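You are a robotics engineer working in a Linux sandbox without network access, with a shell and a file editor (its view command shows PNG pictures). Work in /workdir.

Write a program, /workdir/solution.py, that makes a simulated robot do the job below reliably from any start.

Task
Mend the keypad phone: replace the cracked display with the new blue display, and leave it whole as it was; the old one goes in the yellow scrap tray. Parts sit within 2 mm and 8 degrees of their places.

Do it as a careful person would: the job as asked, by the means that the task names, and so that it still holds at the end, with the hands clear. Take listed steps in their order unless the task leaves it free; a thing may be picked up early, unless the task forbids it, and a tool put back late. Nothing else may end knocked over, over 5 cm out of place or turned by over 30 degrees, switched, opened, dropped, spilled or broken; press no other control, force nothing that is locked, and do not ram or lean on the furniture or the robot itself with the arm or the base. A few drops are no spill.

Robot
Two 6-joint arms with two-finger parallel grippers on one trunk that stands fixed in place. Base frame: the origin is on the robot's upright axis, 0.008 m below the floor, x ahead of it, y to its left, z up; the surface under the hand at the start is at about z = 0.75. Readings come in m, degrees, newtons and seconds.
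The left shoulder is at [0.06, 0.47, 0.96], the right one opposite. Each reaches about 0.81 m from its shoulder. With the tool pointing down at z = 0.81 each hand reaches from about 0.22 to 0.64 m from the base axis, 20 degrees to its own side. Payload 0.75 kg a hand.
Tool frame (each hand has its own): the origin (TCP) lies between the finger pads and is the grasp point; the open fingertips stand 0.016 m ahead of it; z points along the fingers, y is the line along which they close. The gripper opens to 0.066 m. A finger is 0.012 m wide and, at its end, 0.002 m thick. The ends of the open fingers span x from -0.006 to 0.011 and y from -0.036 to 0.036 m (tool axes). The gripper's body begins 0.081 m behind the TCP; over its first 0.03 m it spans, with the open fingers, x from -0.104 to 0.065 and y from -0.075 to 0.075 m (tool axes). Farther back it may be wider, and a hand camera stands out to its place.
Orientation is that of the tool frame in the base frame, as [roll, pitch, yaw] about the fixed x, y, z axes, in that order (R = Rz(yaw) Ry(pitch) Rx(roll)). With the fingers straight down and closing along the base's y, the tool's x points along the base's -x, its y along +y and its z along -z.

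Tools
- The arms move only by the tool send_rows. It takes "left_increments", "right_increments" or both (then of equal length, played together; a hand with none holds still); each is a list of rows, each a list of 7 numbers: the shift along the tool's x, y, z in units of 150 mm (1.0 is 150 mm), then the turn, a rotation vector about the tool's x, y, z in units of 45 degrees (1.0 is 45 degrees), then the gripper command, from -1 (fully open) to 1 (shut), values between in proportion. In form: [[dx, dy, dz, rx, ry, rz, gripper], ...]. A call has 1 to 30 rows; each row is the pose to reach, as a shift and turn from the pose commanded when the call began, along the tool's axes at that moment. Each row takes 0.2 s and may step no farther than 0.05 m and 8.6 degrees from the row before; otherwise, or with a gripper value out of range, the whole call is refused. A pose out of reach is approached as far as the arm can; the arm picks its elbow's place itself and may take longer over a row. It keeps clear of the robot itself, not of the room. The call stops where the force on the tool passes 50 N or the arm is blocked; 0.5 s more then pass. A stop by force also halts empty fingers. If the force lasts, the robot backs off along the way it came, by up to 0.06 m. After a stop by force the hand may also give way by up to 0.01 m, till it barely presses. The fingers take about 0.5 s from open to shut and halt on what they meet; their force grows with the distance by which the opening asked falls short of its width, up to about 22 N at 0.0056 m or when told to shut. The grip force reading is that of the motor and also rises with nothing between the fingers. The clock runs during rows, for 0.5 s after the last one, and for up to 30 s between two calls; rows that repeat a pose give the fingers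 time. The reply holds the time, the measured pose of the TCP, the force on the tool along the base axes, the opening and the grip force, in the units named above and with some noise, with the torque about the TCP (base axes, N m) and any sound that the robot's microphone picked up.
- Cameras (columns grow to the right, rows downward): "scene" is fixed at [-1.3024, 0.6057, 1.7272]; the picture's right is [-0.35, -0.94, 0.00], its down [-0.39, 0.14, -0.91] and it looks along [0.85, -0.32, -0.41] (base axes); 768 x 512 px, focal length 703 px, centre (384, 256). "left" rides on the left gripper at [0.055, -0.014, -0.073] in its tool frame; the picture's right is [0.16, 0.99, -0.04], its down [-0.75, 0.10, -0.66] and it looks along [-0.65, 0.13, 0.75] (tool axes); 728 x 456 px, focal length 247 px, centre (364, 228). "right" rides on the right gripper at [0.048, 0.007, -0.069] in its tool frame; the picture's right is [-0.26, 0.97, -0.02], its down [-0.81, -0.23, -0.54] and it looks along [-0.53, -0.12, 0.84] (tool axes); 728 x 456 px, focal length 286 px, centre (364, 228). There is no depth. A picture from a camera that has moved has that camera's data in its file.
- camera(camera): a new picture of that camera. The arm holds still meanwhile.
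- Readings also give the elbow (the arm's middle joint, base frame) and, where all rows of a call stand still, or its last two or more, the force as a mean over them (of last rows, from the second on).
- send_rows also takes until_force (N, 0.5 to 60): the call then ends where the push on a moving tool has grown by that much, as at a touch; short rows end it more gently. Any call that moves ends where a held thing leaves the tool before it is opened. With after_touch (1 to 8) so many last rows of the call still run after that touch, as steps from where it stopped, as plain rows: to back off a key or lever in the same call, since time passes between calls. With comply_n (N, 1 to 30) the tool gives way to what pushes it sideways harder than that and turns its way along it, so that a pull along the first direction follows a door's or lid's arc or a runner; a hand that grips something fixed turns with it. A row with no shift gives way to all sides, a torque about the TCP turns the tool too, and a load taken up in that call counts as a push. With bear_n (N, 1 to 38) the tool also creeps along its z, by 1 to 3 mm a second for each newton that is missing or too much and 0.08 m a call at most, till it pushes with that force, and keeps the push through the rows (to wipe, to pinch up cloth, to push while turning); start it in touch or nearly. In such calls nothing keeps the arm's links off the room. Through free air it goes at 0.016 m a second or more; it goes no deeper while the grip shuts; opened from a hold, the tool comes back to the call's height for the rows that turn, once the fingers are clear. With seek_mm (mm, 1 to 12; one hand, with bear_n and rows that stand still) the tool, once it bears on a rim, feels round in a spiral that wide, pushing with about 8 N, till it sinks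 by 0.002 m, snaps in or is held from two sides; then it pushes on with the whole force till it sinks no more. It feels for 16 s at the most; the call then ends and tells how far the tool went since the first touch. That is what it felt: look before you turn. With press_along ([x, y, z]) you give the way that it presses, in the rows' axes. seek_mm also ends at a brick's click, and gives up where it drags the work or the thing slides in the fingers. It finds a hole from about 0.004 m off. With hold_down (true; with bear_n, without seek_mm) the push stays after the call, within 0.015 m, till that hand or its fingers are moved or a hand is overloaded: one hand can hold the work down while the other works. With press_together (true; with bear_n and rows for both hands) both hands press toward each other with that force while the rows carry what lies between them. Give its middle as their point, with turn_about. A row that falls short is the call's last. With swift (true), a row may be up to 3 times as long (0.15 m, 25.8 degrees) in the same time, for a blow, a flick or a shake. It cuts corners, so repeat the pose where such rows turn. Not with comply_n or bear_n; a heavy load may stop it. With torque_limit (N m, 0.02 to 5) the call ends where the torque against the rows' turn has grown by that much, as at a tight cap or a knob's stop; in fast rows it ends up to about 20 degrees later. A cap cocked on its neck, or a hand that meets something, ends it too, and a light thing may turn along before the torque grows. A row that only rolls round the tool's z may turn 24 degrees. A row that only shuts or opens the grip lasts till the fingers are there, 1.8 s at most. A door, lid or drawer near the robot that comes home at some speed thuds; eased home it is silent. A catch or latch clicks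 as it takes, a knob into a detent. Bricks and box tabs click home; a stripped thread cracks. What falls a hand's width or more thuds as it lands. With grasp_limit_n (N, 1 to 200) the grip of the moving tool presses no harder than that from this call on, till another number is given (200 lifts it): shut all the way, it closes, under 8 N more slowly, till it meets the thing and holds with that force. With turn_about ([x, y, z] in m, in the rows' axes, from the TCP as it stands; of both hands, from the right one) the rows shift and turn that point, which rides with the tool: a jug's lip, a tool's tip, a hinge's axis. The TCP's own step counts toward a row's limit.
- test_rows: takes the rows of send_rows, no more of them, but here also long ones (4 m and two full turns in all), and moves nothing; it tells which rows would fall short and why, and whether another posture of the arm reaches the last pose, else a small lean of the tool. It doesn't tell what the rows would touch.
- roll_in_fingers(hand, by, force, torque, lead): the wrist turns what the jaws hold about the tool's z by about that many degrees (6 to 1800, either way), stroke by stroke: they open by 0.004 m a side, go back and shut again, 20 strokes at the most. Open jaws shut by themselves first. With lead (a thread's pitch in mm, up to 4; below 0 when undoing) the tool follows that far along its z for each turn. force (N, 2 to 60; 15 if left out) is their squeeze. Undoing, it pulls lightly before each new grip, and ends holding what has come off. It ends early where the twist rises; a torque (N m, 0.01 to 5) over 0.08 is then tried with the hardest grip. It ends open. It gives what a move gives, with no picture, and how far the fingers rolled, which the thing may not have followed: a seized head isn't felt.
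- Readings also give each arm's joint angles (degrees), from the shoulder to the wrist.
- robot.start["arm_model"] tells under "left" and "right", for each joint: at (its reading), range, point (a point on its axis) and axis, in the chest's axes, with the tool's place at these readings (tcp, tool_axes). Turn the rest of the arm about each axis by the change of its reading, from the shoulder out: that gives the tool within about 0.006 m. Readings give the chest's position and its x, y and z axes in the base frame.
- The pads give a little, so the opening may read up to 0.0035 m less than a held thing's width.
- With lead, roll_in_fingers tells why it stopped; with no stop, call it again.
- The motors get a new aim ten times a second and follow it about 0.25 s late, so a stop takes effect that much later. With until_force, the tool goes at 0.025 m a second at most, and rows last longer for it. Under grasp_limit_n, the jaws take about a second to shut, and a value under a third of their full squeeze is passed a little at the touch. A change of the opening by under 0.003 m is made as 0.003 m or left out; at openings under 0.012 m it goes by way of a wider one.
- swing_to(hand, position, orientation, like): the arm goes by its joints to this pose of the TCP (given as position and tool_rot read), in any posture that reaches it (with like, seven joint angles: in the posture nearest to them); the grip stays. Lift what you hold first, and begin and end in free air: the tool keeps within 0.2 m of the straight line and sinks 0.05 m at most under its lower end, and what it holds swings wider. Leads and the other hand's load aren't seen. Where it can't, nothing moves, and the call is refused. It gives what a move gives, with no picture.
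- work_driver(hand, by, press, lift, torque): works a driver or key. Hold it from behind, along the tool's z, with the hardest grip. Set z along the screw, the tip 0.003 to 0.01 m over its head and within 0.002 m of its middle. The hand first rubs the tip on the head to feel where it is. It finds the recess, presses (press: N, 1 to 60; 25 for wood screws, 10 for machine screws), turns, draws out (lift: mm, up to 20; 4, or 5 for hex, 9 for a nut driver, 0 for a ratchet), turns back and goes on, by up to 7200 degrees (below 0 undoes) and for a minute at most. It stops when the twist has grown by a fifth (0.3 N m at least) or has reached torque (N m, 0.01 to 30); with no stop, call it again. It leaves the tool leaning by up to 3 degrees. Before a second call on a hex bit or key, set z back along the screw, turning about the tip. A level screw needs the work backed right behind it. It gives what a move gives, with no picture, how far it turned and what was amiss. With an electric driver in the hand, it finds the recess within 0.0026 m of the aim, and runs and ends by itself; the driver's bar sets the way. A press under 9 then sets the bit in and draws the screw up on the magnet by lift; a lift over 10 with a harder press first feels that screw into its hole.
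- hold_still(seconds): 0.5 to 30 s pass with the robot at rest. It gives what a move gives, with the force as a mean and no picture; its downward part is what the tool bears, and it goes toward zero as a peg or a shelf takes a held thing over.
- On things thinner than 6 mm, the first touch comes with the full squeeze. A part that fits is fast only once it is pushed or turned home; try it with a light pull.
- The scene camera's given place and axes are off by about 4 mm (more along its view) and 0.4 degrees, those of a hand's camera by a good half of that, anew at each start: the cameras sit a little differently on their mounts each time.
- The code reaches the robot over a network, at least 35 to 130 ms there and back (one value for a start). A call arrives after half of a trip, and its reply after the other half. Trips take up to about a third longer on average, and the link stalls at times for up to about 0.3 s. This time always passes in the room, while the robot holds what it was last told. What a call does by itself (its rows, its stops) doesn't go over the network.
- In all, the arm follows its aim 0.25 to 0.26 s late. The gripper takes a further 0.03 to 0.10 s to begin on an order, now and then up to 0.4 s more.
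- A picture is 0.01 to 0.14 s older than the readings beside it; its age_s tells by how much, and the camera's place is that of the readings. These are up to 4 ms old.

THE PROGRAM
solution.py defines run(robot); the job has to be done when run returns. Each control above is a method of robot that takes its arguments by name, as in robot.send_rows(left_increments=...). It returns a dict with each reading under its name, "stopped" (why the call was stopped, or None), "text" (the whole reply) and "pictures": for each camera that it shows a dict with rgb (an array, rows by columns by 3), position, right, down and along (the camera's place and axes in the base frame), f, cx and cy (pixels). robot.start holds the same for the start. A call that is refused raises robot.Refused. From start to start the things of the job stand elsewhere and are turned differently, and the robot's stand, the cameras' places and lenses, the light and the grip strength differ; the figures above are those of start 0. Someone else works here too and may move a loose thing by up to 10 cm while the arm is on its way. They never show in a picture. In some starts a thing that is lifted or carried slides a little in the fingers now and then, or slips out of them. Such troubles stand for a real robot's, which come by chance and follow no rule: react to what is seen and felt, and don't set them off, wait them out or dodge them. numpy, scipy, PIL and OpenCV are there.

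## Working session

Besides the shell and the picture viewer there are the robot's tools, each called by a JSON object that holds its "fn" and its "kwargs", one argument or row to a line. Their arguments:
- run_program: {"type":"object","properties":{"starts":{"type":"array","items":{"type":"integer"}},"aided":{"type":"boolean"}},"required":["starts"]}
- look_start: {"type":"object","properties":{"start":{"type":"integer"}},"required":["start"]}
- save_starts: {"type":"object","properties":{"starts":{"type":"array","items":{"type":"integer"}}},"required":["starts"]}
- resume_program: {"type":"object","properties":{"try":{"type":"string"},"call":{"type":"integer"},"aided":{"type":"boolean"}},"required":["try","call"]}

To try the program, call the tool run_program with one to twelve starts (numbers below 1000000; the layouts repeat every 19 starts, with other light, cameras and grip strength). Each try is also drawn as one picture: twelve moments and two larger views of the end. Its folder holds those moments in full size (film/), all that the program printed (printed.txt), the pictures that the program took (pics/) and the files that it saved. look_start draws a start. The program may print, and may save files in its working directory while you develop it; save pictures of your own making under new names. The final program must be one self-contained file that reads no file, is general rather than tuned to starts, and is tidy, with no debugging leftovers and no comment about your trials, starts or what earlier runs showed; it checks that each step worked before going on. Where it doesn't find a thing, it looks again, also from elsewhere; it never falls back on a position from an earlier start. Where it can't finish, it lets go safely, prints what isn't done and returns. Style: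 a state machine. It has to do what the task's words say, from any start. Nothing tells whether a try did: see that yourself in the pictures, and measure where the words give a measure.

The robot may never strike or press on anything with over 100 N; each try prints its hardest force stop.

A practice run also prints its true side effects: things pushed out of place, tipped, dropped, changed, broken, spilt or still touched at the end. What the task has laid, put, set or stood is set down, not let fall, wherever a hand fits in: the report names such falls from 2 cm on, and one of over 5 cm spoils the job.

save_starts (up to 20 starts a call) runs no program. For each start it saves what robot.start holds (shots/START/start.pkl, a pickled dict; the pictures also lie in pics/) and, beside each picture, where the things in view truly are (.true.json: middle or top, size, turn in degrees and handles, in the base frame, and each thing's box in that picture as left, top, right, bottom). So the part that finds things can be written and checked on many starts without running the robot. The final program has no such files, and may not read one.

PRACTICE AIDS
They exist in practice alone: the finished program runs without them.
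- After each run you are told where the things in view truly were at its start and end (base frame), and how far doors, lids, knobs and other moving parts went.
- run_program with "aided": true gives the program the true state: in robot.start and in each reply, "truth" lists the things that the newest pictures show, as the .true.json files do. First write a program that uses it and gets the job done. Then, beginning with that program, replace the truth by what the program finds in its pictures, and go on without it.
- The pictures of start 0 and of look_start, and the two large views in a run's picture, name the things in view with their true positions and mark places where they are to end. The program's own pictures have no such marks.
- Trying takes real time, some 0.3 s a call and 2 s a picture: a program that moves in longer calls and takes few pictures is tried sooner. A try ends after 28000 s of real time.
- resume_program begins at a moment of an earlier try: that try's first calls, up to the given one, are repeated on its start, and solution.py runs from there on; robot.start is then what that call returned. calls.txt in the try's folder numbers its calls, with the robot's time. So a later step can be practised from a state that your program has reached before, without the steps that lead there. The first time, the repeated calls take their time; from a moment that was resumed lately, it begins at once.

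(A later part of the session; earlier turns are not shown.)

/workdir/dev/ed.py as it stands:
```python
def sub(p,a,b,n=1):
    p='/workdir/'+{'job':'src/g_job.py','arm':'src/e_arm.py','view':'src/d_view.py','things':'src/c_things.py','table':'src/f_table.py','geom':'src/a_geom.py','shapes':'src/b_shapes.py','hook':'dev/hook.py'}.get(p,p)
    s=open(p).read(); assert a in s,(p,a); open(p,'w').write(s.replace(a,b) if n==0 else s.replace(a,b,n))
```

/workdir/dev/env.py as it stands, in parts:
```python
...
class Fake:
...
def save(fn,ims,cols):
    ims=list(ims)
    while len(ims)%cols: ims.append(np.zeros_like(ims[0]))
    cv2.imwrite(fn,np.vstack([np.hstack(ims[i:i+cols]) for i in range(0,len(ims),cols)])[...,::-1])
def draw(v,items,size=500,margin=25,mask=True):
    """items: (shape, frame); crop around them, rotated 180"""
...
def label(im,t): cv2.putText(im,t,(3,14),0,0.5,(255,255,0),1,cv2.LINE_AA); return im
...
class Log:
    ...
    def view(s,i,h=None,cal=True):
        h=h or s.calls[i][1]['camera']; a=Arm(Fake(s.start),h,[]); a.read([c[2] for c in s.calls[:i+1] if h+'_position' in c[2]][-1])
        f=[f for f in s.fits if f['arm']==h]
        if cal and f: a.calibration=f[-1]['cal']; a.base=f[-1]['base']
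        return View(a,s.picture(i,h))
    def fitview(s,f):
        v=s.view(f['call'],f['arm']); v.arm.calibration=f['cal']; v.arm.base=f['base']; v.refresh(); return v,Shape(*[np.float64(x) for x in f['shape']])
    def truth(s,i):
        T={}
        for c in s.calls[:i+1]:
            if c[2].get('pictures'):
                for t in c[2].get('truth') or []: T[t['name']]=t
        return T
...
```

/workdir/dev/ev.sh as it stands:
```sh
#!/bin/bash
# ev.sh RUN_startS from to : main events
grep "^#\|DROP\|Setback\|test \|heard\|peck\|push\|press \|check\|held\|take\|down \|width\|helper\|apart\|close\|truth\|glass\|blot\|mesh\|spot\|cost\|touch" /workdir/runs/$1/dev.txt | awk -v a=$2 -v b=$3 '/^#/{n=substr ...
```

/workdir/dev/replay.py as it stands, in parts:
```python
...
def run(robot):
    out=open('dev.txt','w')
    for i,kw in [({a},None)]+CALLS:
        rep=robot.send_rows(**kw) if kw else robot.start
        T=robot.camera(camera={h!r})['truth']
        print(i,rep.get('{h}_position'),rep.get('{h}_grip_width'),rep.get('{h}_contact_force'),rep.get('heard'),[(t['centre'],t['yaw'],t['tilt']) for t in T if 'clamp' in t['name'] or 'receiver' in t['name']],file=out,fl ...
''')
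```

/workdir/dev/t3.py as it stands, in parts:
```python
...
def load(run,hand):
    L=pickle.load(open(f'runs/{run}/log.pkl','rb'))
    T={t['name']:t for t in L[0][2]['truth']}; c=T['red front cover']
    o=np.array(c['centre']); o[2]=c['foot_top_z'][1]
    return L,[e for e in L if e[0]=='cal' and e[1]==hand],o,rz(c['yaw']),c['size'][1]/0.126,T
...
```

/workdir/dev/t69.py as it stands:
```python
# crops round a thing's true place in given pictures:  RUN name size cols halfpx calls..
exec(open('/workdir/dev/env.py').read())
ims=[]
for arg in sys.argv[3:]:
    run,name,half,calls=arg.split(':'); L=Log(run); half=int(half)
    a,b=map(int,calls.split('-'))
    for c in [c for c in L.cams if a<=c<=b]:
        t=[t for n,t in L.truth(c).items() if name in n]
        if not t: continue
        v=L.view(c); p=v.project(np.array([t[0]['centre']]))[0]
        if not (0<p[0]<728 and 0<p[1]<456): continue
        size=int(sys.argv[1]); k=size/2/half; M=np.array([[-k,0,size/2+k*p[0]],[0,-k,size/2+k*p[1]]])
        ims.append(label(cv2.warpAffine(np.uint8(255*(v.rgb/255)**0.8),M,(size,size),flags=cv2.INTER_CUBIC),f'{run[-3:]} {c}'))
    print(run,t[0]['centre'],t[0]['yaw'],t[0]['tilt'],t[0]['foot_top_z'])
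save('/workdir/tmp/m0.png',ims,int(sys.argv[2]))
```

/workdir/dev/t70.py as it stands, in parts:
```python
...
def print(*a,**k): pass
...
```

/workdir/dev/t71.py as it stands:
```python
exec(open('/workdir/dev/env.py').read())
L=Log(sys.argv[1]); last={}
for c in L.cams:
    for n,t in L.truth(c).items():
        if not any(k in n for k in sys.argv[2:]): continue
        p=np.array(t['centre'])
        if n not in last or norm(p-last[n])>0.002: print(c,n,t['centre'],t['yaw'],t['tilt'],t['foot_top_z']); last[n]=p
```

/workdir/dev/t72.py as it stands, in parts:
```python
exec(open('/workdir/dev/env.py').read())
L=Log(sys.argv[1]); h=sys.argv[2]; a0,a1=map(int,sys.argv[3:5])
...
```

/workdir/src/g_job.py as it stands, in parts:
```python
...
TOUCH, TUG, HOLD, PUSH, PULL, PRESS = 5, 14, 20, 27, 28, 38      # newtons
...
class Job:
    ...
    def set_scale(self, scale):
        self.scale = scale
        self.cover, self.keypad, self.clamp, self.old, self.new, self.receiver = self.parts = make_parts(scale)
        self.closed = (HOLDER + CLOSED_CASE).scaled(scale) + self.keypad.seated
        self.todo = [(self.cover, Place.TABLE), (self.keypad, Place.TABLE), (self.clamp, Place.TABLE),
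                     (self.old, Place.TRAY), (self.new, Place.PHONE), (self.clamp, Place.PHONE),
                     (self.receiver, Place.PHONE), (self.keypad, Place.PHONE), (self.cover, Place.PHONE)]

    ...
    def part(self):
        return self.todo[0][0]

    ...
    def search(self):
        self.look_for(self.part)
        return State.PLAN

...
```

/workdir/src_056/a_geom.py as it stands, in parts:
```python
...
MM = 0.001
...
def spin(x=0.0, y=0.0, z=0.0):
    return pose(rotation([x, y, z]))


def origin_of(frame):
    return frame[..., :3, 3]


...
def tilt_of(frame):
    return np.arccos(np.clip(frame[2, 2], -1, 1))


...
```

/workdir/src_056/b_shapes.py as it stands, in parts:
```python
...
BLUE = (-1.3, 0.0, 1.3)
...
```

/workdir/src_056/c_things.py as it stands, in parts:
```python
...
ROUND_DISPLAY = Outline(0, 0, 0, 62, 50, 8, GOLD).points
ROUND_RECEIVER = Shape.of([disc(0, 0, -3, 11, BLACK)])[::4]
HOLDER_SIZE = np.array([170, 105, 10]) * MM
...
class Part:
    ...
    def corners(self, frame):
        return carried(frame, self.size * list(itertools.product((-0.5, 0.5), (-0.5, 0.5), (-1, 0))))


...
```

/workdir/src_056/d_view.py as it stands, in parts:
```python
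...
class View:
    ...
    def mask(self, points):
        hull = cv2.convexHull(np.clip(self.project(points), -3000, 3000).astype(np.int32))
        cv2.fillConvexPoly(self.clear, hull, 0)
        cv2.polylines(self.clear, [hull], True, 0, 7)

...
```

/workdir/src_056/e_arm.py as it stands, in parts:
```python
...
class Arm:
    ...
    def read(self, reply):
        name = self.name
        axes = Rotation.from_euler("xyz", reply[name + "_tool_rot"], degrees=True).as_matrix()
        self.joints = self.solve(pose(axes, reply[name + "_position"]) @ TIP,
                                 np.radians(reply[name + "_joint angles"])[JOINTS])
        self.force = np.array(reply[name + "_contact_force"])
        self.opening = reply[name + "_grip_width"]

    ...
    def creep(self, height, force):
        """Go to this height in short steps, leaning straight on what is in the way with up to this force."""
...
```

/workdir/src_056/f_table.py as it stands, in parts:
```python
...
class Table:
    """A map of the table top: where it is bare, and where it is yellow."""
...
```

```bash
cd /workdir && cat > dev/t76.py <<'E'
exec(open('/workdir/dev/env.py').read())
for f in sorted(glob.glob('/workdir/runs/*/dev.txt')):
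    r=f.split('/')[-2]
    if int(r[:3])<int(sys.argv[1]) or 'held thing left' not in open(f).read(): continue
    try: L=Log(r); S=L.d['snaps']
    except Exception: continue
    for i,(n,kw,rep) in enumerate(L.calls):
        if 'held thing' in str(rep.get('stopped')):
            k=max(c for c in S if c<i); j=S[k]['job']; h=j['arm'][1]; A=S[k]['arms'][h]; a=Arm(Fake(L.start),h,[]); a.calibration=A['calibration']; a.base=A['base']; a.read(rep)
            name=['cover','keypad','clamp','cracked','new','receiver'][j['todo'][0][0][1]]
            nx=[c for c in L.cams if c>i]; t=[t for n,t in L.truth(nx[0]).items() if name in n and 'body' not in n] if nx else []
            print(r.replace('_start',':'),S[k]['state'],name,'hand in phone',np.round(origin_of(inv(j['phone'])@a.hand)/MM),'->tilt',t and t[0]['tilt'],'RECEIVER' if 'EXAMINE' in open(f).read() else '')
E
python -W ignore dev/t76.py 35
```

```text
035:102 PARK cracked hand in phone [-162.   81.    7.] ->tilt 0 
035:107 INSERT new hand in phone [19.  1. 27.] ->tilt 0 
035:108 INSERT cover hand in phone [12. -2. 10.] ->tilt 0 
035:108 RECOVER cover hand in phone [12. -2. 10.] ->tilt 0 
037:112 INSERT new hand in phone [22. -1. 25.] ->tilt 3 
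037:118 INSERT new hand in phone [31. 63. 27.] ->tilt 0 
039:116 SCRAP cracked hand in phone [ 20. 158.   5.] ->tilt 0 
040:124 INSERT new hand in phone [22.  2. 19.] ->tilt 0 
040:124 INSERT cover hand in phone [-14.  40.  28.] ->tilt 0 
040:128 INSERT cover hand in phone [-32.  36.  24.] ->tilt 12 
040:129 INSERT new hand in phone [22.  0.  6.] ->tilt 2 
040:129 INSERT cover hand in phone [-32. -42.  26.] ->tilt 9 
040:131 INSERT clamp hand in phone [21.  1. 24.] ->tilt 4 
040:132 PARK cracked hand in phone [-66. 100.  -9.] ->tilt 0 
053:155 SCRAP cracked hand in phone [-44. 122.  34.] ->tilt 0 
053:158 INSERT cover hand in phone [-28.  37.  28.] ->tilt 0 
053:158 INSERT cover hand in phone [ 5.  7. 27.] ->tilt 15 
053:160 INSERT clamp hand in phone [22.  1. 28.] ->tilt 6 
053:164 INSERT new hand in phone [21.  3. 14.] ->tilt 0 
053:165 PULL clamp hand in phone [32.  9. 38.] ->tilt 0 
054:165 PULL clamp hand in phone [32. 10. 35.] ->tilt 0 
055:167 INSERT clamp hand in phone [24. -1.  4.] ->tilt 0 
055:169 INSERT new hand in phone [25. -1. 13.] ->tilt 0 
055:169 INSERT clamp hand in phone [22.  1.  3.] ->tilt 0 
055:170 INSERT new hand in phone [ 15. -77.  29.] ->tilt 0 
055:171 INSERT clamp hand in phone [-68.  36.  30.] ->tilt 12 RECEIVER
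057:180 INSERT new hand in phone [-47. -15.  30.] ->tilt 0 
063:227 PARK cracked hand in phone [-19.  46.  30.] ->tilt 0 
063:298 SCRAP cracked hand in phone [   1. -107.   26.] ->tilt 2 
063:298 INSERT new hand in phone [-87.  41.  33.] ->tilt 0 
```

```bash
cd /workdir/dev && python - <<'E'
from ed import sub
sub('arm','''    def creep(self, height, force):
        """Go to this height in short steps, leaning straight on what is in the way with up to this force."""
''','''    def creep(self, height, force, engaged=np.inf):
        """Go to this height in short steps, leaning straight on what is in the way with up to this force.

        A hand that strays from the line above the height engaged goes no farther.
        """
''')
sub('arm','''            if way * (self.height - start) > 0.25 * MM:
''','''            if self.height > engaged and self.off_line > 1.5 * MM:
                break
            if way * (self.height - start) > 0.25 * MM:
''')
sub('job','''            arm.creep(-2 * MM, TUG if part.clicks and attempt % 3 == 2 else TOUCH)
''','''            arm.creep(-2 * MM, TUG if part.clicks and attempt % 3 == 2 else TOUCH, ENGAGED)
''')
sub('job','''arm.height > 2.8 * MM:''','''arm.height > ENGAGED:''')
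sub('job','''CARRY_HEIGHT = 44 * MM
''','''CARRY_HEIGHT = 44 * MM
ENGAGED = 2.8 * MM      # a part this near to its seat is past the rim
''')
E
cd ..
for s in 187 281; do grep -B12 -A14 "Setback: the new display is not" runs/063_start$s/dev.txt | grep -v "creep\|settle\|yellow\|truth\|touch" | cut -c1-110; python -W ignore dev/t71.py 063_start$s new | head -4; done; grep -B14 -A6 "Setback" runs/063_start22/dev.txt | cut -c1-110
```

```text
    #595 take [0.0 0.1 1.1 | 0.3 -0.3 0.3] view 1.00 match 0.95
#595 NEXT cracked display
#595 PLAN new display
    right cost 14.2 yaw -90 lean 4 State.PARK
#599 REACH new display
      glass 0.02 0.37 match 0.67 new display
    #604 take [-9.8 -5.0 -12.6 | 0.5 0.3 -0.5] view 1.00 match 0.67
Setback: the new display is not where it was
#604 LOOK_DOWN new display
      glass 0.01 0.33 match 0.63 new display
    #609 down [-10.5 -6.2 -15.9 | -1.4 -3.4 0.3] view 1.00 match 0.62
      glass 0.01 0.29 match 0.58 new display
    #612 down [-10.1 -8.2 -19.9 | -3.5 -2.0 0.2] view 1.00 match 0.58
      glass 0.02 0.71 match 0.85 new display
    #615 down [-11.0 -5.0 -14.5 | -0.2 0.7 -0.3] view 1.00 match 0.85
#615 PLAN new display
    right cost 14.4 yaw -90 lean 4 State.PARK
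#615 REACH new display
      glass 0.05 0.52 match 0.65 new display
    #620 take [1.4 0.1 1.1 | 0.6 -0.2 -0.1] view 1.00 match 0.65
1 new blue display [0.477, -0.081, 0.674] 42.0 0 [0.671, 0.676]
666 new blue display [0.292, -0.03, 0.706] -75.0 1 [0.703, 0.708]
705 new blue display [0.291, -0.03, 0.662] -75.0 0 [0.66, 0.665]
751 new blue display [0.456, 0.079, 0.689] -90.0 1 [0.686, 0.692]
#658 PLAN new display
    right cost 0.9 yaw 0 lean 4 State.INSERT
#662 REACH new display
    #669 take [0.0 -0.0 0.0 | 0.0 0.0 0.0] view 1.00 match 0.00
Setback: the new display is not where it was
#669 LOOK_DOWN new display
      glass 0.02 0.90 match 1.00 new display
    #674 down [-76.2 -10.6 1.6 | 0.1 -0.5 0.1] view 1.00 match 1.00
#674 PLAN new display
    right cost 0.7 yaw 0 lean 0 State.INSERT
#674 REACH new display
    #679 take [-0.5 0.2 0.3 | 0.1 0.6 0.1] view 1.00 match 1.00
    #690 take [0.3 0.2 -0.2 | 0.2 0.1 0.0] view 1.00 match 0.82
1 new blue display [0.492, 0.034, 0.768] -89.0 0 [0.765, 0.771]
628 new blue display [0.338, -0.007, 0.797] -105.0 1 [0.794, 0.8]
669 new blue display [0.263, 0.001, 0.755] -105.0 0 [0.752, 0.758]
741 new blue display [0.486, -0.132, 0.785] -95.0 0 [0.782, 0.788]
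        . 707 settle 9.4 [0.1 1.1 9.8 | -0.3 0.2 -0.1] [1.2 0.4 1.1]
        . 709 settle 9.4 [-0.8 0.8 9.6 | -0.6 0.6 0.1] [-0.7  0.8  2.3]
        . 711 settle 9.4 [0.2 0.6 10.1 | -0.6 0.4 0.2] [1.3 1.  1.2]
    #712 take [0.2 -0.1 -0.1 | -0.2 -0.4 0.0] view 1.00 match 1.00
        . 716 creep 0.0 7.4 [-0.9 -0.3 7.4 | -0.4 0.7 0.3] [-0.3  0.1  0.8]
        . 718 creep 0.0 5.4 [0.4 0.6 5.4 | -0.2 0.3 0.1] [0.9 0.7 2.3]
        . 720 creep 0.0 3.4 [-0.0 0.3 3.5 | -0.1 0.2 0.1] [1.4 0.3 0.7]
        . 722 creep 0.0 1.8 [-0.3 -0.2 2.3 | -0.1 0.1 0.1] [1.5 1.  1.4]
        . 724 creep 0.0 1.1 [-0.7 -0.3 1.5 | -0.1 0.1 0.1] [0.4 0.9 1.4]
        . 726 creep 0.0 0.7 [-0.5 -0.4 0.6 | -0.1 0.1 0.1] [0.2 0.8 1.8]
#726 GRIP new display
    width 33.2 for 34.0 [-0.5 -0.3 0.6 | 0.1 0.2 0.1]
#728 LIFT new display
      #730 heard None stopped stopped in row 1 (right hand): the force on the tool passed its limit at 50 N (t
Setback: the right arm was stopped: stopped in row 1 (right hand): the force on the tool passed its limit at 5
#730 RECOVER new display
#732 LOOK_DOWN new display
      glass 0.03 0.87 match 1.00 new display
    #737 down [1.6 -2.2 -15.6 | 0.6 -0.7 0.2] view 1.00 match 1.00
#737 PLAN new display
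    right cost 0.7 yaw 0 lean 0 State.INSERT
```

```bash
cd /workdir && n=$(grep -n "doesn't click" runs/063_start298/dev.txt | cut -d: -f1); sed -n "$((n-62)),$((n+190))p" runs/063_start298/dev.txt | grep -v "creep\|settle\|room\|brace\|cost" | cut -c1-120
```

```text
#896 GRIP display clamp
    width 41.7 for 42.3 [0.3 0.6 0.3 | 0.2 -0.3 0.2]
#898 LIFT display clamp
#900 INSERT display clamp
    #907 held [-0.0 0.5 -1.6 | 0.3 2.3 0.1] view 0.90 match 0.90
    #907 body [0.2 -0.3 0.4 | -0.1 0.2 0.4] view 0.17 match 0.97
    peck [0.1 0.2 1.2 | 0.1 -0.1 -0.1] [-1.2 -1.4  5.4] []
    push [0.5 -0.1 0.7 | 0.3 -0.0 0.0] [ 0.4 -0.2 27.9] []
#953 CHECK display clamp
    #956 body [0.0 0.2 0.1 | -0.1 0.3 -0.2] view 0.14 match 0.97
    #956 check [-0.4 0.0 0.2 | 0.2 0.1 0.1] view 1.00 match 0.95
      truth keypad phone body [0.496, -0.11, 0.75] -95.0 0 [0.745, 0.755]
      truth steel display clamp [0.521, -0.111, 0.758] -94.0 0 [0.755, 0.761]
#956 PRESS display clamp
    press [0.8 0.2 0.5 | 0.2 -0.3 0.2] [ 1.3  1.3 41.8] 0.0357 []
Setback: the display clamp doesn't click home
#1000 RECOVER display clamp
#1002 PLAN display clamp
#1002 REACH display clamp
    #1007 take [0.0 0.0 0.2 | 0.3 -0.2 0.1] view 1.00 match 0.99
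    #1016 take [0.0 -0.2 -0.1 | 0.3 0.0 -0.0] view 1.00 match 0.89
    #1016 body [-0.0 0.1 0.8 | 0.0 0.3 -0.2] view 0.19 match 0.86
    was [-0.4 -0.2 -0.4 | -0.0 -0.3 0.3]
#1026 BRACE display clamp
    helper [1.5 0.1 -0.9 | 0.3 -0.5 -0.6] [-0.6  3.5 20.6]
#1071 GRIP display clamp
    width 41.7 for 42.3 [-0.2 0.1 -0.2 | -0.1 0.2 -0.0]
#1073 PULL display clamp
      #1075 heard pop stopped None [[0.4, 2.2, 3.3]]
    #1118 held [0.3 -0.0 -0.4 | 0.4 -0.1 0.1] view 0.90 match 0.81
    #1118 body [0.2 0.2 0.5 | 0.0 0.1 -0.4] view 0.20 match 0.80
    #1118 body [-0.7 0.7 -3.4 | -0.0 -0.1 -0.5] view 0.20 match 0.98
    apart [0.7 -0.5 3.4 | 0.0 0.1 0.5] height 5.4
      truth keypad phone body [0.496, -0.11, 0.75] -95.0 0 [0.745, 0.755]
#1118 LIFT display clamp
#1118 INSERT display clamp
    #1125 held [-0.0 0.1 0.0 | -0.2 0.1 -0.1] view 0.90 match 0.87
    #1125 body [-0.2 0.0 1.1 | 0.1 -0.1 -0.1] view 0.18 match 0.92
    peck [0.7 -0.0 4.7 | -0.1 -0.3 0.1] [-1.3 -2.1  6.7] []
    peck [-0.0 -0.3 4.5 | -0.1 -0.2 -0.1] [-2.6 -3.3  5.3] []
    peck [1.3 0.8 5.9 | 0.2 -0.2 0.2] [ 0.8  1.5 14.4] []
    #1178 held [-0.2 -0.0 -2.3 | -0.2 0.3 -0.1] view 0.90 match 0.88
    #1178 body [-0.0 0.2 0.4 | -0.1 0.3 -0.2] view 0.18 match 0.90
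    peck [1.1 2.7 4.2 | 0.4 -0.4 0.3] [2.3 2.6 8.2] []
    peck [0.9 1.7 3.8 | 0.1 -0.4 0.2] [1.6 0.5 6.9] []
    peck [0.4 -0.0 1.1 | 0.2 -0.2 -0.0] [ 0.   0.9 15.1] []
      #1252 heard snap stopped None [[-1.5, -0.9, 22.5]]
    push [0.5 -0.8 0.2 | 0.2 0.0 -0.1] [-2.4 -3.1 30.1] ['snap']
#1266 CHECK display clamp
    #1269 body [0.2 0.1 0.5 | -0.1 0.2 0.3] view 0.18 match 0.95
    #1269 check [-0.3 -0.3 0.0 | 0.2 -0.1 -0.1] view 1.00 match 0.93
      truth keypad phone body [0.496, -0.11, 0.75] -95.0 0 [0.745, 0.755]
      truth steel display clamp [0.521, -0.111, 0.758] -94.0 0 [0.755, 0.761]
#1269 PRESS display clamp
    press [-0.1 -0.1 0.3 | 0.1 0.1 0.4] [ 0.8  2.5 42.8] 0.0357 ['snap']
#1313 NEXT display clamp
#1313 CHECK receiver
    #1316 check [1.5 -0.3 0.0 | -0.0 0.0 0.4] view 1.00 match 1.00
      truth keypad phone body [0.496, -0.11, 0.75] -95.0 0 [0.745, 0.755]
      truth gold mesh receiver [0.547, -0.113, 0.759] -94.0 0 [0.756, 0.762]
#1316 NEXT receiver
#1316 PLAN keypad
#1316 REACH keypad
    #1323 take [-0.7 0.4 0.4 | -0.1 -0.7 -0.5] view 1.00 match 0.95
    #1328 take [0.2 -0.1 -0.2 | -0.2 -0.6 -0.1] view 1.00 match 0.88
```

```bash
cd /workdir && python - <<'E'
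import pickle, numpy as np
C=pickle.load(open('/workdir/runs/063_start22/log.pkl','rb'))['calls']
for i in (726,728,730,732):
    r=np.array(C[i][1]['right_increments']); R=C[i][2]; print(i,len(r),np.round(r[-1]*[150,150,150,45,45,45,1],2),R['right_position'],R['right_grip_width'],R['right_finger_force'],R['right_contact_force'],R['time_s'])
print(C[730][2]['text'][:420])
E
python -W ignore dev/t71.py 063_start22 new | head -4;  python -W ignore dev/t69.py 330 4 063_start22:new:110:712-737 063_start187:new:70:604-630
```

```text
726 1 [ 0.01 -0.    0.4  -0.01 -0.03  0.01 -0.35] [0.399, -0.2638, 0.7163] 0.0443 0.0 [0.2, 0.8, 1.8] 512.0
728 4 [-0.  0.  0.  0. -0.  0.  1.] [0.399, -0.2638, 0.7163] 0.0332 32.6 [-0.8, -0.3, 0.9] 513.6
730 1 [ -8.73   1.37 -14.31   0.02  -1.53  -0.31   1.  ] [0.3999, -0.2627, 0.7194] 0.0 23.3 [-0.2, -0.3, 0.3] 514.7
732 6 [ 1.20e-01 -8.00e-02 -2.03e+01  1.00e-02 -6.00e-01  1.40e-01  1.00e+00] [0.3979, -0.2641, 0.732] 0.0 23.5 [2.0, 1.2, -3.2] 516.5
time_s: 514.7
left_position: [0.3142, 0.3562, 1.0158]
left_tool_rot: [178.4, 2.0, 178.9]
left_contact_force: [0.8, -0.3, 1.3]
left_torque: [0.08, 0.06, -0.02]
left_grip_width: 0.0413
left_finger_force: 0.1
left_joint angles: [25.7, -15.2, 0.0, 114.8, -2.3, 79.4, 25.1]
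left_elbow: [0.0409, 0.479, 1.2651]
right_position: [0.3999, -0.2627, 0.7194]
right_tool_rot: [-179.5, 1.2, -152.4]
right_contact_force: [-0.2, -0.3, 0
1 new blue display [0.397, -0.268, 0.699] -62.0 0 [0.697, 0.702]
737 new blue display [0.399, -0.269, 0.699] -62.0 0 [0.697, 0.702]
780 new blue display [0.456, -0.091, 0.711] -96.0 1 [0.708, 0.714]
835 new blue display [0.458, -0.089, 0.703] -96.0 0 [0.7, 0.705]
063_start22 [0.399, -0.269, 0.699] -62.0 0 [0.697, 0.702]
063_start187 [0.477, -0.081, 0.674] 42.0 0 [0.671, 0.676]
```

View /workdir/tmp/m0.png

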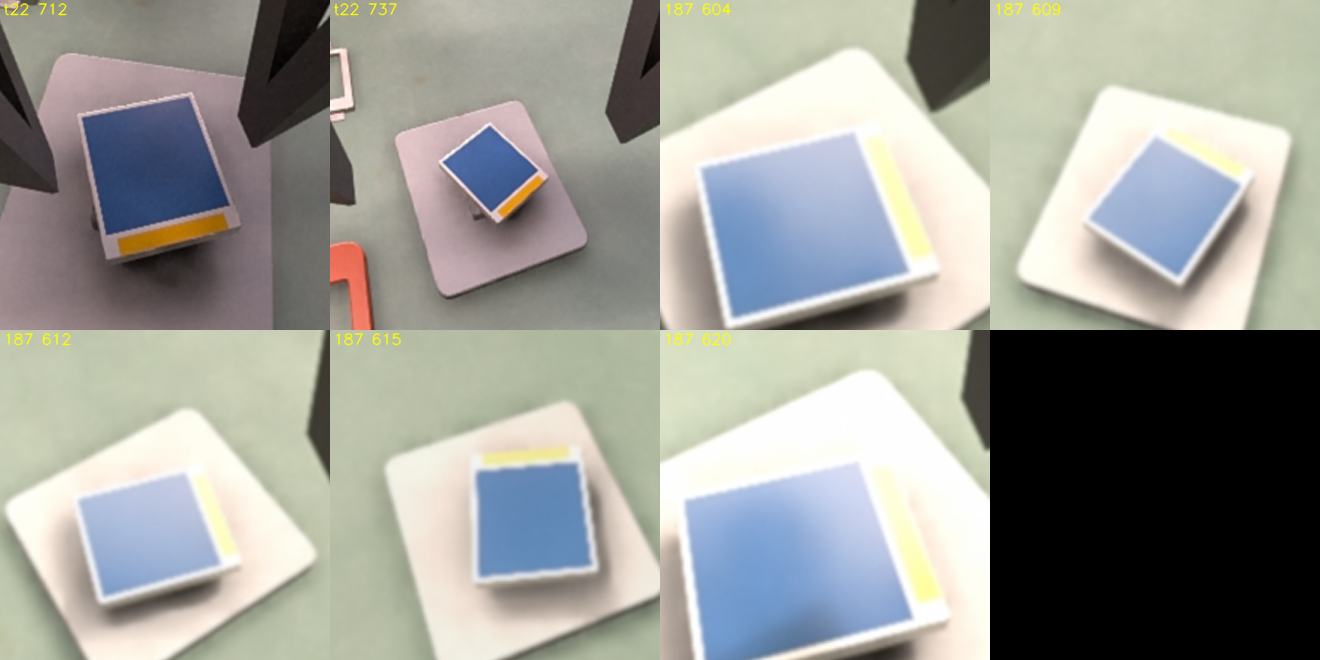

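```bash
cd /workdir && cat > dev/t77.py <<'E'
# refit logged sightings of the new display with other hues for its glass
exec(open('/workdir/dev/env.py').read())
H=[BLUE,(-2.4,0,1.2),(-3,0,1.8),(-2.6,0,1.0),(-3.2,0,1.4)]; R=[]
for f in sorted(glob.glob('/workdir/runs/0[56][0-9]_start*/log.pkl')):
    L=Log(f.split('/')[-2])
    for F in L.fits:
        if F['tag']!='new display' or 'use' not in F: continue
        try: v,s=L.fitview(F)
        except Exception: continue
        g=s.hues[:,0]<0; row=[]
        for h in H:
            s.hues[g]=h; r=v.fit(s,F['guess'],F['spread']); d=gap(F['frame'],r.frame); row.append((r.matched,norm(d[:2])/MM,d[2]/MM,norm(d[3:])/DEG))
        R.append((f.split('/')[-2],F['call'],F['use'],np.array(row)))
A=np.array([r[3] for r in R]); good=A[:,0,0]>0.5; print(len(A),good.sum())
for k,h in enumerate(H): print(h,'matched',np.percentile(A[good,k,0],[0,2,5,25,50]),'absent max %.2f'%A[~good,k,0].max(),'| xy',np.percentile(A[good,k,1],[90,99]),'z',np.percentile(A[good,k,2],[2,50,98]),'rot',np.percentile(A[good,k,3],[90,99]))
for r in R:
    if 0.3<r[3][:,0].min()<0.7: print(r[:3],r[3][:,0].round(2))
E
python -W ignore dev/t77.py
```

```text
292 291
(-1.3, 0.0, 1.3) matched [0.583 0.691 0.718 0.873 0.981] absent max 0.00 | xy [0.    0.001] z [-0.001 -0.     0.001] rot [0.002 0.007]
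(-2.4, 0, 1.2) matched [0.417 0.63  0.781 0.917 1.   ] absent max 0.00 | xy [0.112 1.983] z [-0.56   0.     3.173] rot [ 1.728 21.569]
(-3, 0, 1.8) matched [0.417 0.609 0.765 0.917 1.   ] absent max 0.00 | xy [0.139 2.028] z [-0.881 -0.     3.242] rot [ 1.875 23.225]
(-2.6, 0, 1.0) matched [0.44  0.63  0.777 0.917 1.   ] absent max 0.00 | xy [0.114 1.985] z [-0.866 -0.001  3.185] rot [ 1.729 23.058]
(-3.2, 0, 1.4) matched [0.46  0.603 0.718 0.917 1.   ] absent max 0.00 | xy [0.192 2.238] z [-2.942 -0.     3.15 ] rot [ 2.526 23.385]
('053_start156', 751, 'held') [0.94 0.51 0.51 0.49 0.49]
('053_start157', 757, 'held') [0.92 0.9  0.88 0.88 0.62]
('053_start158', 635, 'take') [0.68 0.83 0.83 0.83 0.83]
('053_start163', 754, 'held') [1.   0.42 0.47 0.44 0.46]
('053_start164', 645, 'held') [1.   1.   1.   1.   0.65]
('053_start164', 728, 'held') [0.98 0.54 0.54 0.54 0.54]
('053_start166', 629, 'held') [0.92 0.77 0.67 0.77 0.77]
('055_start168', 599, 'held') [1.   0.42 0.42 0.53 0.53]
('055_start168', 745, 'held') [0.77 0.88 0.89 0.85 0.56]
('055_start174', 656, 'held') [0.88 0.83 0.83 0.83 0.57]
('057_start180', 681, 'held') [0.85 0.68 0.7  0.68 0.7 ]
('057_start181', 944, 'held') [0.69 1.   1.   1.   1.  ]
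('063_start187', 604, 'take') [0.67 0.8  0.8  0.8  0.8 ]
('063_start187', 609, 'down') [0.62 0.63 0.63 0.63 0.63]
('063_start187', 612, 'down') [0.58 0.63 0.63 0.63 0.63]
('063_start187', 620, 'take') [0.65 0.77 0.77 0.77 0.77]
('063_start187', 633, 'take') [0.6  0.85 0.85 0.85 0.85]
('063_start22', 780, 'held') [1.   0.57 0.57 1.   0.8 ]
('063_start241', 721, 'held') [0.92 0.62 0.62 0.62 0.62]
('063_start251', 835, 'held') [0.72 1.   0.58 0.61 0.61]
('063_start298', 691, 'held') [0.76 0.66 0.66 0.68 0.68]
```

```bash
cd /workdir && sed -i "s/r=v.fit(s,F\['guess'\],F\['spread'\])/r=v.fit(s,F['frame'] if F['use']=='held' else F['guess'],F['spread'])/; s/^H=.*; R=/H=[BLUE,(-2.4,0,1.2),(-2,0,1.2)]; R=/" dev/t77.py && python -W ignore dev/t77.py; cd dev && python - <<'E'
from ed import sub
sub('shapes','''GOLD = (1.3, 0.0, -1.3)
''','''NAVY = (-2.4, 0.0, 1.2)
GOLD = (1.3, 0.0, -1.3)
''')
sub('things','''38.1, 35.1, 0.3, BLUE)''','''38.1, 35.1, 0.3, NAVY)''')
E
cd ..; (nohup python -W ignore dev/t70.py navy > tmp/navy.txt 2>&1 &)
```

```text
292 291
(-1.3, 0.0, 1.3) matched [0.583 0.681 0.718 0.867 0.98 ] absent max 0.00 | xy [0.023 0.129] z [-0.084 -0.     0.163] rot [0.074 1.294]
(-2.4, 0, 1.2) matched [0.633 0.803 0.83  0.967 1.   ] absent max 0.00 | xy [0.056 0.381] z [-0.511 -0.     0.333] rot [0.442 4.449]
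(-2, 0, 1.2) matched [0.633 0.797 0.827 0.967 1.   ] absent max 0.00 | xy [0.056 0.353] z [-0.524 -0.     0.333] rot [0.352 4.447]
('053_start158', 635, 'take') [0.68 0.83 0.83]
('057_start181', 944, 'held') [0.69 1.   1.  ]
('057_start185', 627, 'held') [0.67 1.   1.  ]
('063_start187', 604, 'take') [0.67 0.8  0.8 ]
('063_start187', 609, 'down') [0.62 0.63 0.63]
('063_start187', 612, 'down') [0.58 0.63 0.63]
('063_start187', 620, 'take') [0.65 0.77 0.77]
('063_start187', 633, 'take') [0.6  0.85 0.78]
('063_start187', 835, 'held') [0.69 0.85 0.85]
```

```bash
cd /workdir && grep -n "DROP\|Setback" runs/057_start185/dev.txt | cut -c1-100 | head -8; dev/ev.sh 057_start185 0 5000 | grep -A200 "DROP.*clamp" | grep "down \|take\|truth steel" | head -24
```

```text
346:  DROP #721 display clamp at [21.15 -2.67 21.14]
348:Setback: dropped
357:Setback: the display clamp is not where it was
365:Setback: the display clamp is not where it was
373:Setback: the display clamp is not where it was
384:Setback: the display clamp is not where it was
393:Setback: the display clamp is not where it was
401:Setback: the display clamp is not where it was
      truth steel display clamp [0.389, -0.183, 0.726] -95.0 20 [0.716, 0.736]
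    #763 take [15.7 5.1 3.5 | -6.3 42.5 -7.4] view 1.00 match 0.37
    #805 take [6.4 -1.8 23.4 | 4.1 44.7 6.7] view 1.00 match 0.29
    #849 take [14.6 0.8 -11.8 | -5.6 20.6 -3.8] view 1.00 match 0.41
    #856 down [-1.5 -2.5 5.2 | -0.1 -6.6 -0.8] view 1.00 match 0.65
    #859 down [-1.4 -7.1 4.8 | -4.3 -7.3 1.7] view 1.00 match 0.68
    #862 down [-9.0 1.1 4.6 | 0.8 -3.9 -1.5] view 1.00 match 0.59
    #885 take [-0.9 -5.0 -1.7 | 39.2 -22.1 13.0] view 1.00 match 0.27
    #890 down [-52.6 11.4 0.8 | -18.5 3.7 -177.7] view 0.99 match 0.56
    #927 take [-8.0 -2.3 18.4 | -0.4 15.4 2.4] view 1.00 match 0.26
    #971 take [11.3 -10.6 -4.1 | 15.6 25.8 9.9] view 1.00 match 0.23
    #978 down [-1.0 -23.6 6.3 | -0.4 -3.6 2.0] view 1.00 match 0.58
    #981 down [8.1 -17.0 1.8 | -1.5 -5.2 1.8] view 1.00 match 0.68
    #1007 take [16.5 0.8 -13.0 | -4.9 20.5 -4.5] view 1.00 match 0.34
    #1049 take [-9.9 -3.7 28.0 | -0.1 22.5 0.4] view 1.00 match 0.25
```

```bash
cd /workdir && cat > dev/t78.py <<'E'
exec(open('/workdir/dev/env.py').read())
L=Log(sys.argv[1]); S=L.d['snaps']; a,b=int(sys.argv[2]),int(sys.argv[3]); j=S[max(c for c in S if c<=a)]['job']
J=Job(Fake(L.start)); J.set_scale(j['scale']); J.table=Table(j['table'][1]); part=J.parts[j['todo'][0][0][1]]; ims=[]
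for i in [i for i in L.cams if a<i<=b]:
    st=S[max(c for c in S if c<i)]['state']
    v=L.view(i); t=[t for n,t in L.truth(i).items() if sys.argv[4] in n][0]; near=np.array(t['centre'])
    s=v.search(part.shape,part.key,J.table.height+part.size[2]+np.array([0,10,20,30])*MM,near,0.13,LYING)
    if s is None or norm(origin_of(v.hand)[:2]-near[:2])>0.2: continue
    t0=time.time()
    fits=[v.fit(part.shape,s.frame@spin(*(18*DEG*np.array([np.cos(w),np.sin(w),0]))),LOOSE) for w in np.arange(8)*np.pi/4]
    f=max(fits,key=lambda f:f.matched); f2=v.fit(part.shape,f.frame,LOOSE)
    print(i,st,'level %.2f off %.0f'%(s.matched,norm(origin_of(s.frame)-near)/MM),'tilted',np.round([f.matched for f in fits],2),'again %.2f tilt %.0f'%(f2.matched,tilt_of(f2.frame)/DEG),(origin_of(f2.frame)-near)//MM,'%.1fs'%(time.time()-t0))
    ims.append(label(draw(v,[(part.shape,f2.frame)],260,mask=False),str(i)))
save('/workdir/tmp/m0.png',ims[:10],5)
E
python -W ignore dev/t78.py 057_start185 722 865 clamp
```

```text
732 LOOK_DOWN level 0.49 off 63 tilted [0.53 0.52 0.53 0.48 0.51 0.55 0.61 0.54] again 0.60 tilt 10 [19. 59. -9.] 0.2s
735 LOOK_DOWN level 0.49 off 67 tilted [0.52 0.51 0.5  0.51 0.51 0.52 0.57 0.53] again 0.53 tilt 8 [17. 65. -4.] 0.1s
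738 LOOK_DOWN level 0.46 off 71 tilted [0.52 0.51 0.51 0.52 0.52 0.51 0.52 0.52] again 0.53 tilt 10 [-33.  60.  15.] 0.2s
741 SEARCH level 0.83 off 58 tilted [0.85 0.85 0.84 0.85 0.85 0.84 0.85 0.85] again 0.85 tilt 4 [19. 53. -9.] 0.2s
744 SEARCH level 0.72 off 68 tilted [0.74 0.73 0.75 0.78 0.76 0.77 0.76 0.74] again 0.75 tilt 4 [16. 65. -5.] 0.1s
747 SEARCH level 0.59 off 89 tilted [0.45 0.61 0.61 0.61 0.62 0.63 0.53 0.61] again 0.63 tilt 6 [-53.  64.   6.] 0.2s
763 PLAN level 0.43 off 61 tilted [0.35 0.26 0.37 0.32 0.35 0.34 0.33 0.33] again 0.36 tilt 14 [12. 59.  4.] 0.1s
768 LOOK_DOWN level 0.45 off 61 tilted [0.49 0.49 0.51 0.47 0.46 0.46 0.51 0.49] again 0.53 tilt 8 [ 16.  59. -10.] 0.2s
771 LOOK_DOWN level 0.49 off 65 tilted [0.48 0.49 0.5  0.5  0.47 0.49 0.49 0.48] again 0.49 tilt 8 [15. 65. -1.] 0.2s
774 LOOK_DOWN level 0.51 off 57 tilted [0.52 0.54 0.53 0.52 0.5  0.5  0.52 0.52] again 0.51 tilt 9 [12. 57.  3.] 0.1s
777 SEARCH level 0.84 off 60 tilted [0.84 0.84 0.84 0.84 0.84 0.84 0.84 0.84] again 0.84 tilt 4 [ 21.  54. -13.] 0.2s
780 SEARCH level 0.70 off 12 tilted [0.87 0.87 0.87 0.84 0.84 0.84 0.86 0.86] again 0.89 tilt 18 [ 3.  0. -2.] 0.2s
805 REACH level 0.46 off 60 tilted [0.37 0.37 0.35 0.38 0.46 0.4  0.41 0.43] again 0.40 tilt 15 [12. 58.  1.] 0.1s
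810 LOOK_DOWN level 0.45 off 73 tilted [0.54 0.53 0.39 0.52 0.53 0.52 0.53 0.53] again 0.53 tilt 10 [-24.  68.  -5.] 0.1s
813 LOOK_DOWN level 0.43 off 64 tilted [0.46 0.47 0.48 0.49 0.49 0.47 0.49 0.5 ] again 0.48 tilt 11 [16. 65. -6.] 0.2s
816 LOOK_DOWN level 0.45 off 57 tilted [0.48 0.48 0.52 0.45 0.45 0.49 0.49 0.46] again 0.52 tilt 10 [ 12.  49. -16.] 0.2s
819 SEARCH level 0.59 off 60 tilted [0.63 0.63 0.63 0.63 0.64 0.65 0.65 0.65] again 0.65 tilt 7 [18. 55. -9.] 0.1s
822 SEARCH level 0.63 off 5 tilted [0.84 0.84 0.84 0.84 0.84 0.84 0.84 0.84] again 0.84 tilt 21 [ 3. -1.  4.] 0.1s
849 REACH level 0.42 off 78 tilted [0.41 0.24 0.27 0.29 0.35 0.34 0.42 0.36] again 0.42 tilt 7 [-38.  63.  28.] 0.2s
856 LOOK_DOWN level 0.51 off 61 tilted [0.62 0.62 0.52 0.53 0.62 0.62 0.62 0.62] again 0.62 tilt 7 [ 25.  57. -10.] 0.2s
859 LOOK_DOWN level 0.55 off 65 tilted [0.64 0.63 0.51 0.62 0.62 0.63 0.63 0.64] again 0.64 tilt 6 [23. 64. -7.] 0.1s
862 LOOK_DOWN level 0.60 off 68 tilted [0.6  0.6  0.59 0.62 0.6  0.58 0.6  0.59] again 0.59 tilt 4 [-23.  64.  -5.] 0.2s
865 SEARCH level 0.83 off 58 tilted [0.84 0.84 0.84 0.84 0.85 0.85 0.85 0.84] again 0.85 tilt 4 [19. 53. -9.] 0.1s
```

View /workdir/tmp/m0.png

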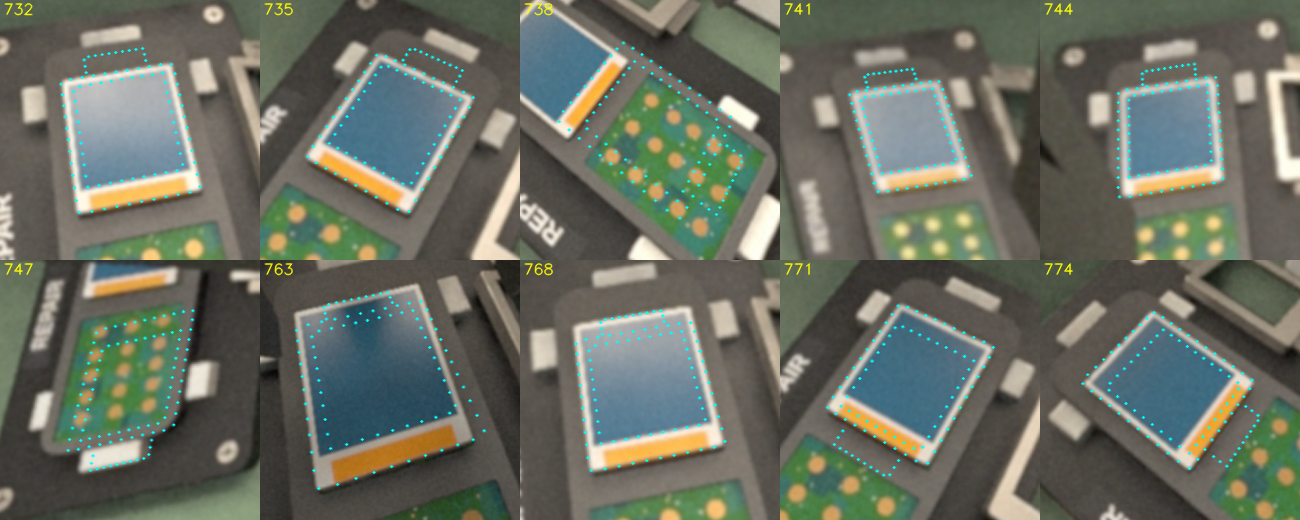

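```bash
cd /workdir; cat tmp/navy.txt; python - <<'E'
s=open('/workdir/dev/t78.py').read()
s=s.replace("    s=v.search(","    d=v.fit(J.new.shape,j['phone']@J.new.seat,CLOSE)\n    if d.matched>0.85: v.mask(J.new.corners(d.frame))\n    s=v.search(").replace("print(i,st,","print(i,st[:4],'disp %.2f'%d.matched,'one %.2f'%v.fit(part.shape,s.frame,LOOSE).matched,").replace("np.arange(8)*np.pi/4","np.arange(4)*np.pi/2").replace(",'%.1fs'%(time.time()-t0)","")
open('/workdir/dev/t78.py','w').write(s)
E
python -W ignore dev/t78.py 057_start185 722 865 clamp
```

```text
732 LOOK disp 1.00 one 0.55 level 0.51 off 79 tilted [0.54 0.55 0.54 0.54] again 0.54 tilt 8 [-52.  59.   0.]
735 LOOK disp 1.00 one 0.88 level 0.49 off 17 tilted [0.9  0.71 0.85 0.88] again 0.87 tilt 21 [ 3. -1.  3.]
738 LOOK disp 1.00 one 0.55 level 0.48 off 75 tilted [0.58 0.51 0.53 0.52] again 0.51 tilt 9 [-36.  63. -15.]
741 SEAR disp 0.95 one 0.79 level 0.77 off 70 tilted [0.78 0.72 0.79 0.78] again 0.78 tilt 4 [-28.  61. -19.]
744 SEAR disp 0.96 one 0.88 level 0.63 off 16 tilted [0.89 0.9  0.86 0.87] again 0.89 tilt 19 [ 3. -1. -1.]
747 SEAR disp 1.00 one 0.77 level 0.75 off 88 tilted [0.76 0.76 0.57 0.78] again 0.76 tilt 2 [-42.  77.   2.]
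763 PLAN disp 1.00 one 0.62 level 0.45 off 9 tilted [0.98 0.63 0.62 0.64] again 0.98 tilt 20 [ 4. -1.  3.]
768 LOOK disp 1.00 one 0.54 level 0.51 off 81 tilted [0.56 0.49 0.51 0.53] again 0.55 tilt 12 [-43.  69.   2.]
771 LOOK disp 1.00 one 0.87 level 0.51 off 16 tilted [0.88 0.84 0.83 0.86] again 0.84 tilt 21 [ 3. -1.  4.]
774 LOOK disp 1.00 one 0.48 level 0.47 off 75 tilted [0.46 0.54 0.47 0.47] again 0.49 tilt 19 [-38.  64. -13.]
777 SEAR disp 0.78 one 0.84 level 0.84 off 60 tilted [0.84 0.84 0.84 0.84] again 0.84 tilt 4 [ 21.  54. -13.]
780 SEAR disp 0.95 one 0.86 level 0.70 off 12 tilted [0.87 0.87 0.84 0.86] again 0.89 tilt 18 [ 3.  0. -2.]
805 REAC disp 1.00 one 0.46 level 0.34 off 10 tilted [0.48 0.45 0.5  0.8 ] again 0.81 tilt 14 [5. 1. 3.]
810 LOOK disp 1.00 one 0.57 level 0.48 off 76 tilted [0.55 0.52 0.52 0.52] again 0.57 tilt 14 [-34.  68.  -7.]
813 LOOK disp 1.00 one 0.85 level 0.48 off 21 tilted [0.86 0.55 0.79 0.83] again 0.84 tilt 21 [ 3. -1.  4.]
816 LOOK disp 1.00 one 0.55 level 0.52 off 74 tilted [0.52 0.55 0.49 0.55] again 0.53 tilt 19 [-38.  62. -16.]
819 SEAR disp 1.00 one 0.75 level 0.72 off 73 tilted [0.75 0.75 0.75 0.77] again 0.77 tilt 6 [-32.  65. -14.]
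822 SEAR disp 0.00 one 0.84 level 0.63 off 5 tilted [0.84 0.84 0.84 0.84] again 0.84 tilt 21 [ 3. -1.  4.]
849 REAC disp 1.00 one 0.36 level 0.42 off 78 tilted [0.38 0.27 0.4  0.45] again 0.43 tilt 17 [-32.  63.  33.]
856 LOOK disp 0.87 one 0.62 level 0.56 off 75 tilted [0.62 0.62 0.61 0.63] again 0.63 tilt 7 [-30.  68.  -5.]
859 LOOK disp 0.98 one 0.63 level 0.57 off 78 tilted [0.61 0.64 0.64 0.61] again 0.64 tilt 9 [-30.  73.  -6.]
862 LOOK disp 1.00 one 0.62 level 0.56 off 72 tilted [0.58 0.59 0.6  0.62] again 0.59 tilt 8 [-32.  63. -10.]
865 SEAR disp 0.93 one 0.79 level 0.76 off 71 tilted [0.81 0.76 0.79 0.81] again 0.81 tilt 4 [-28.  61. -18.]
```

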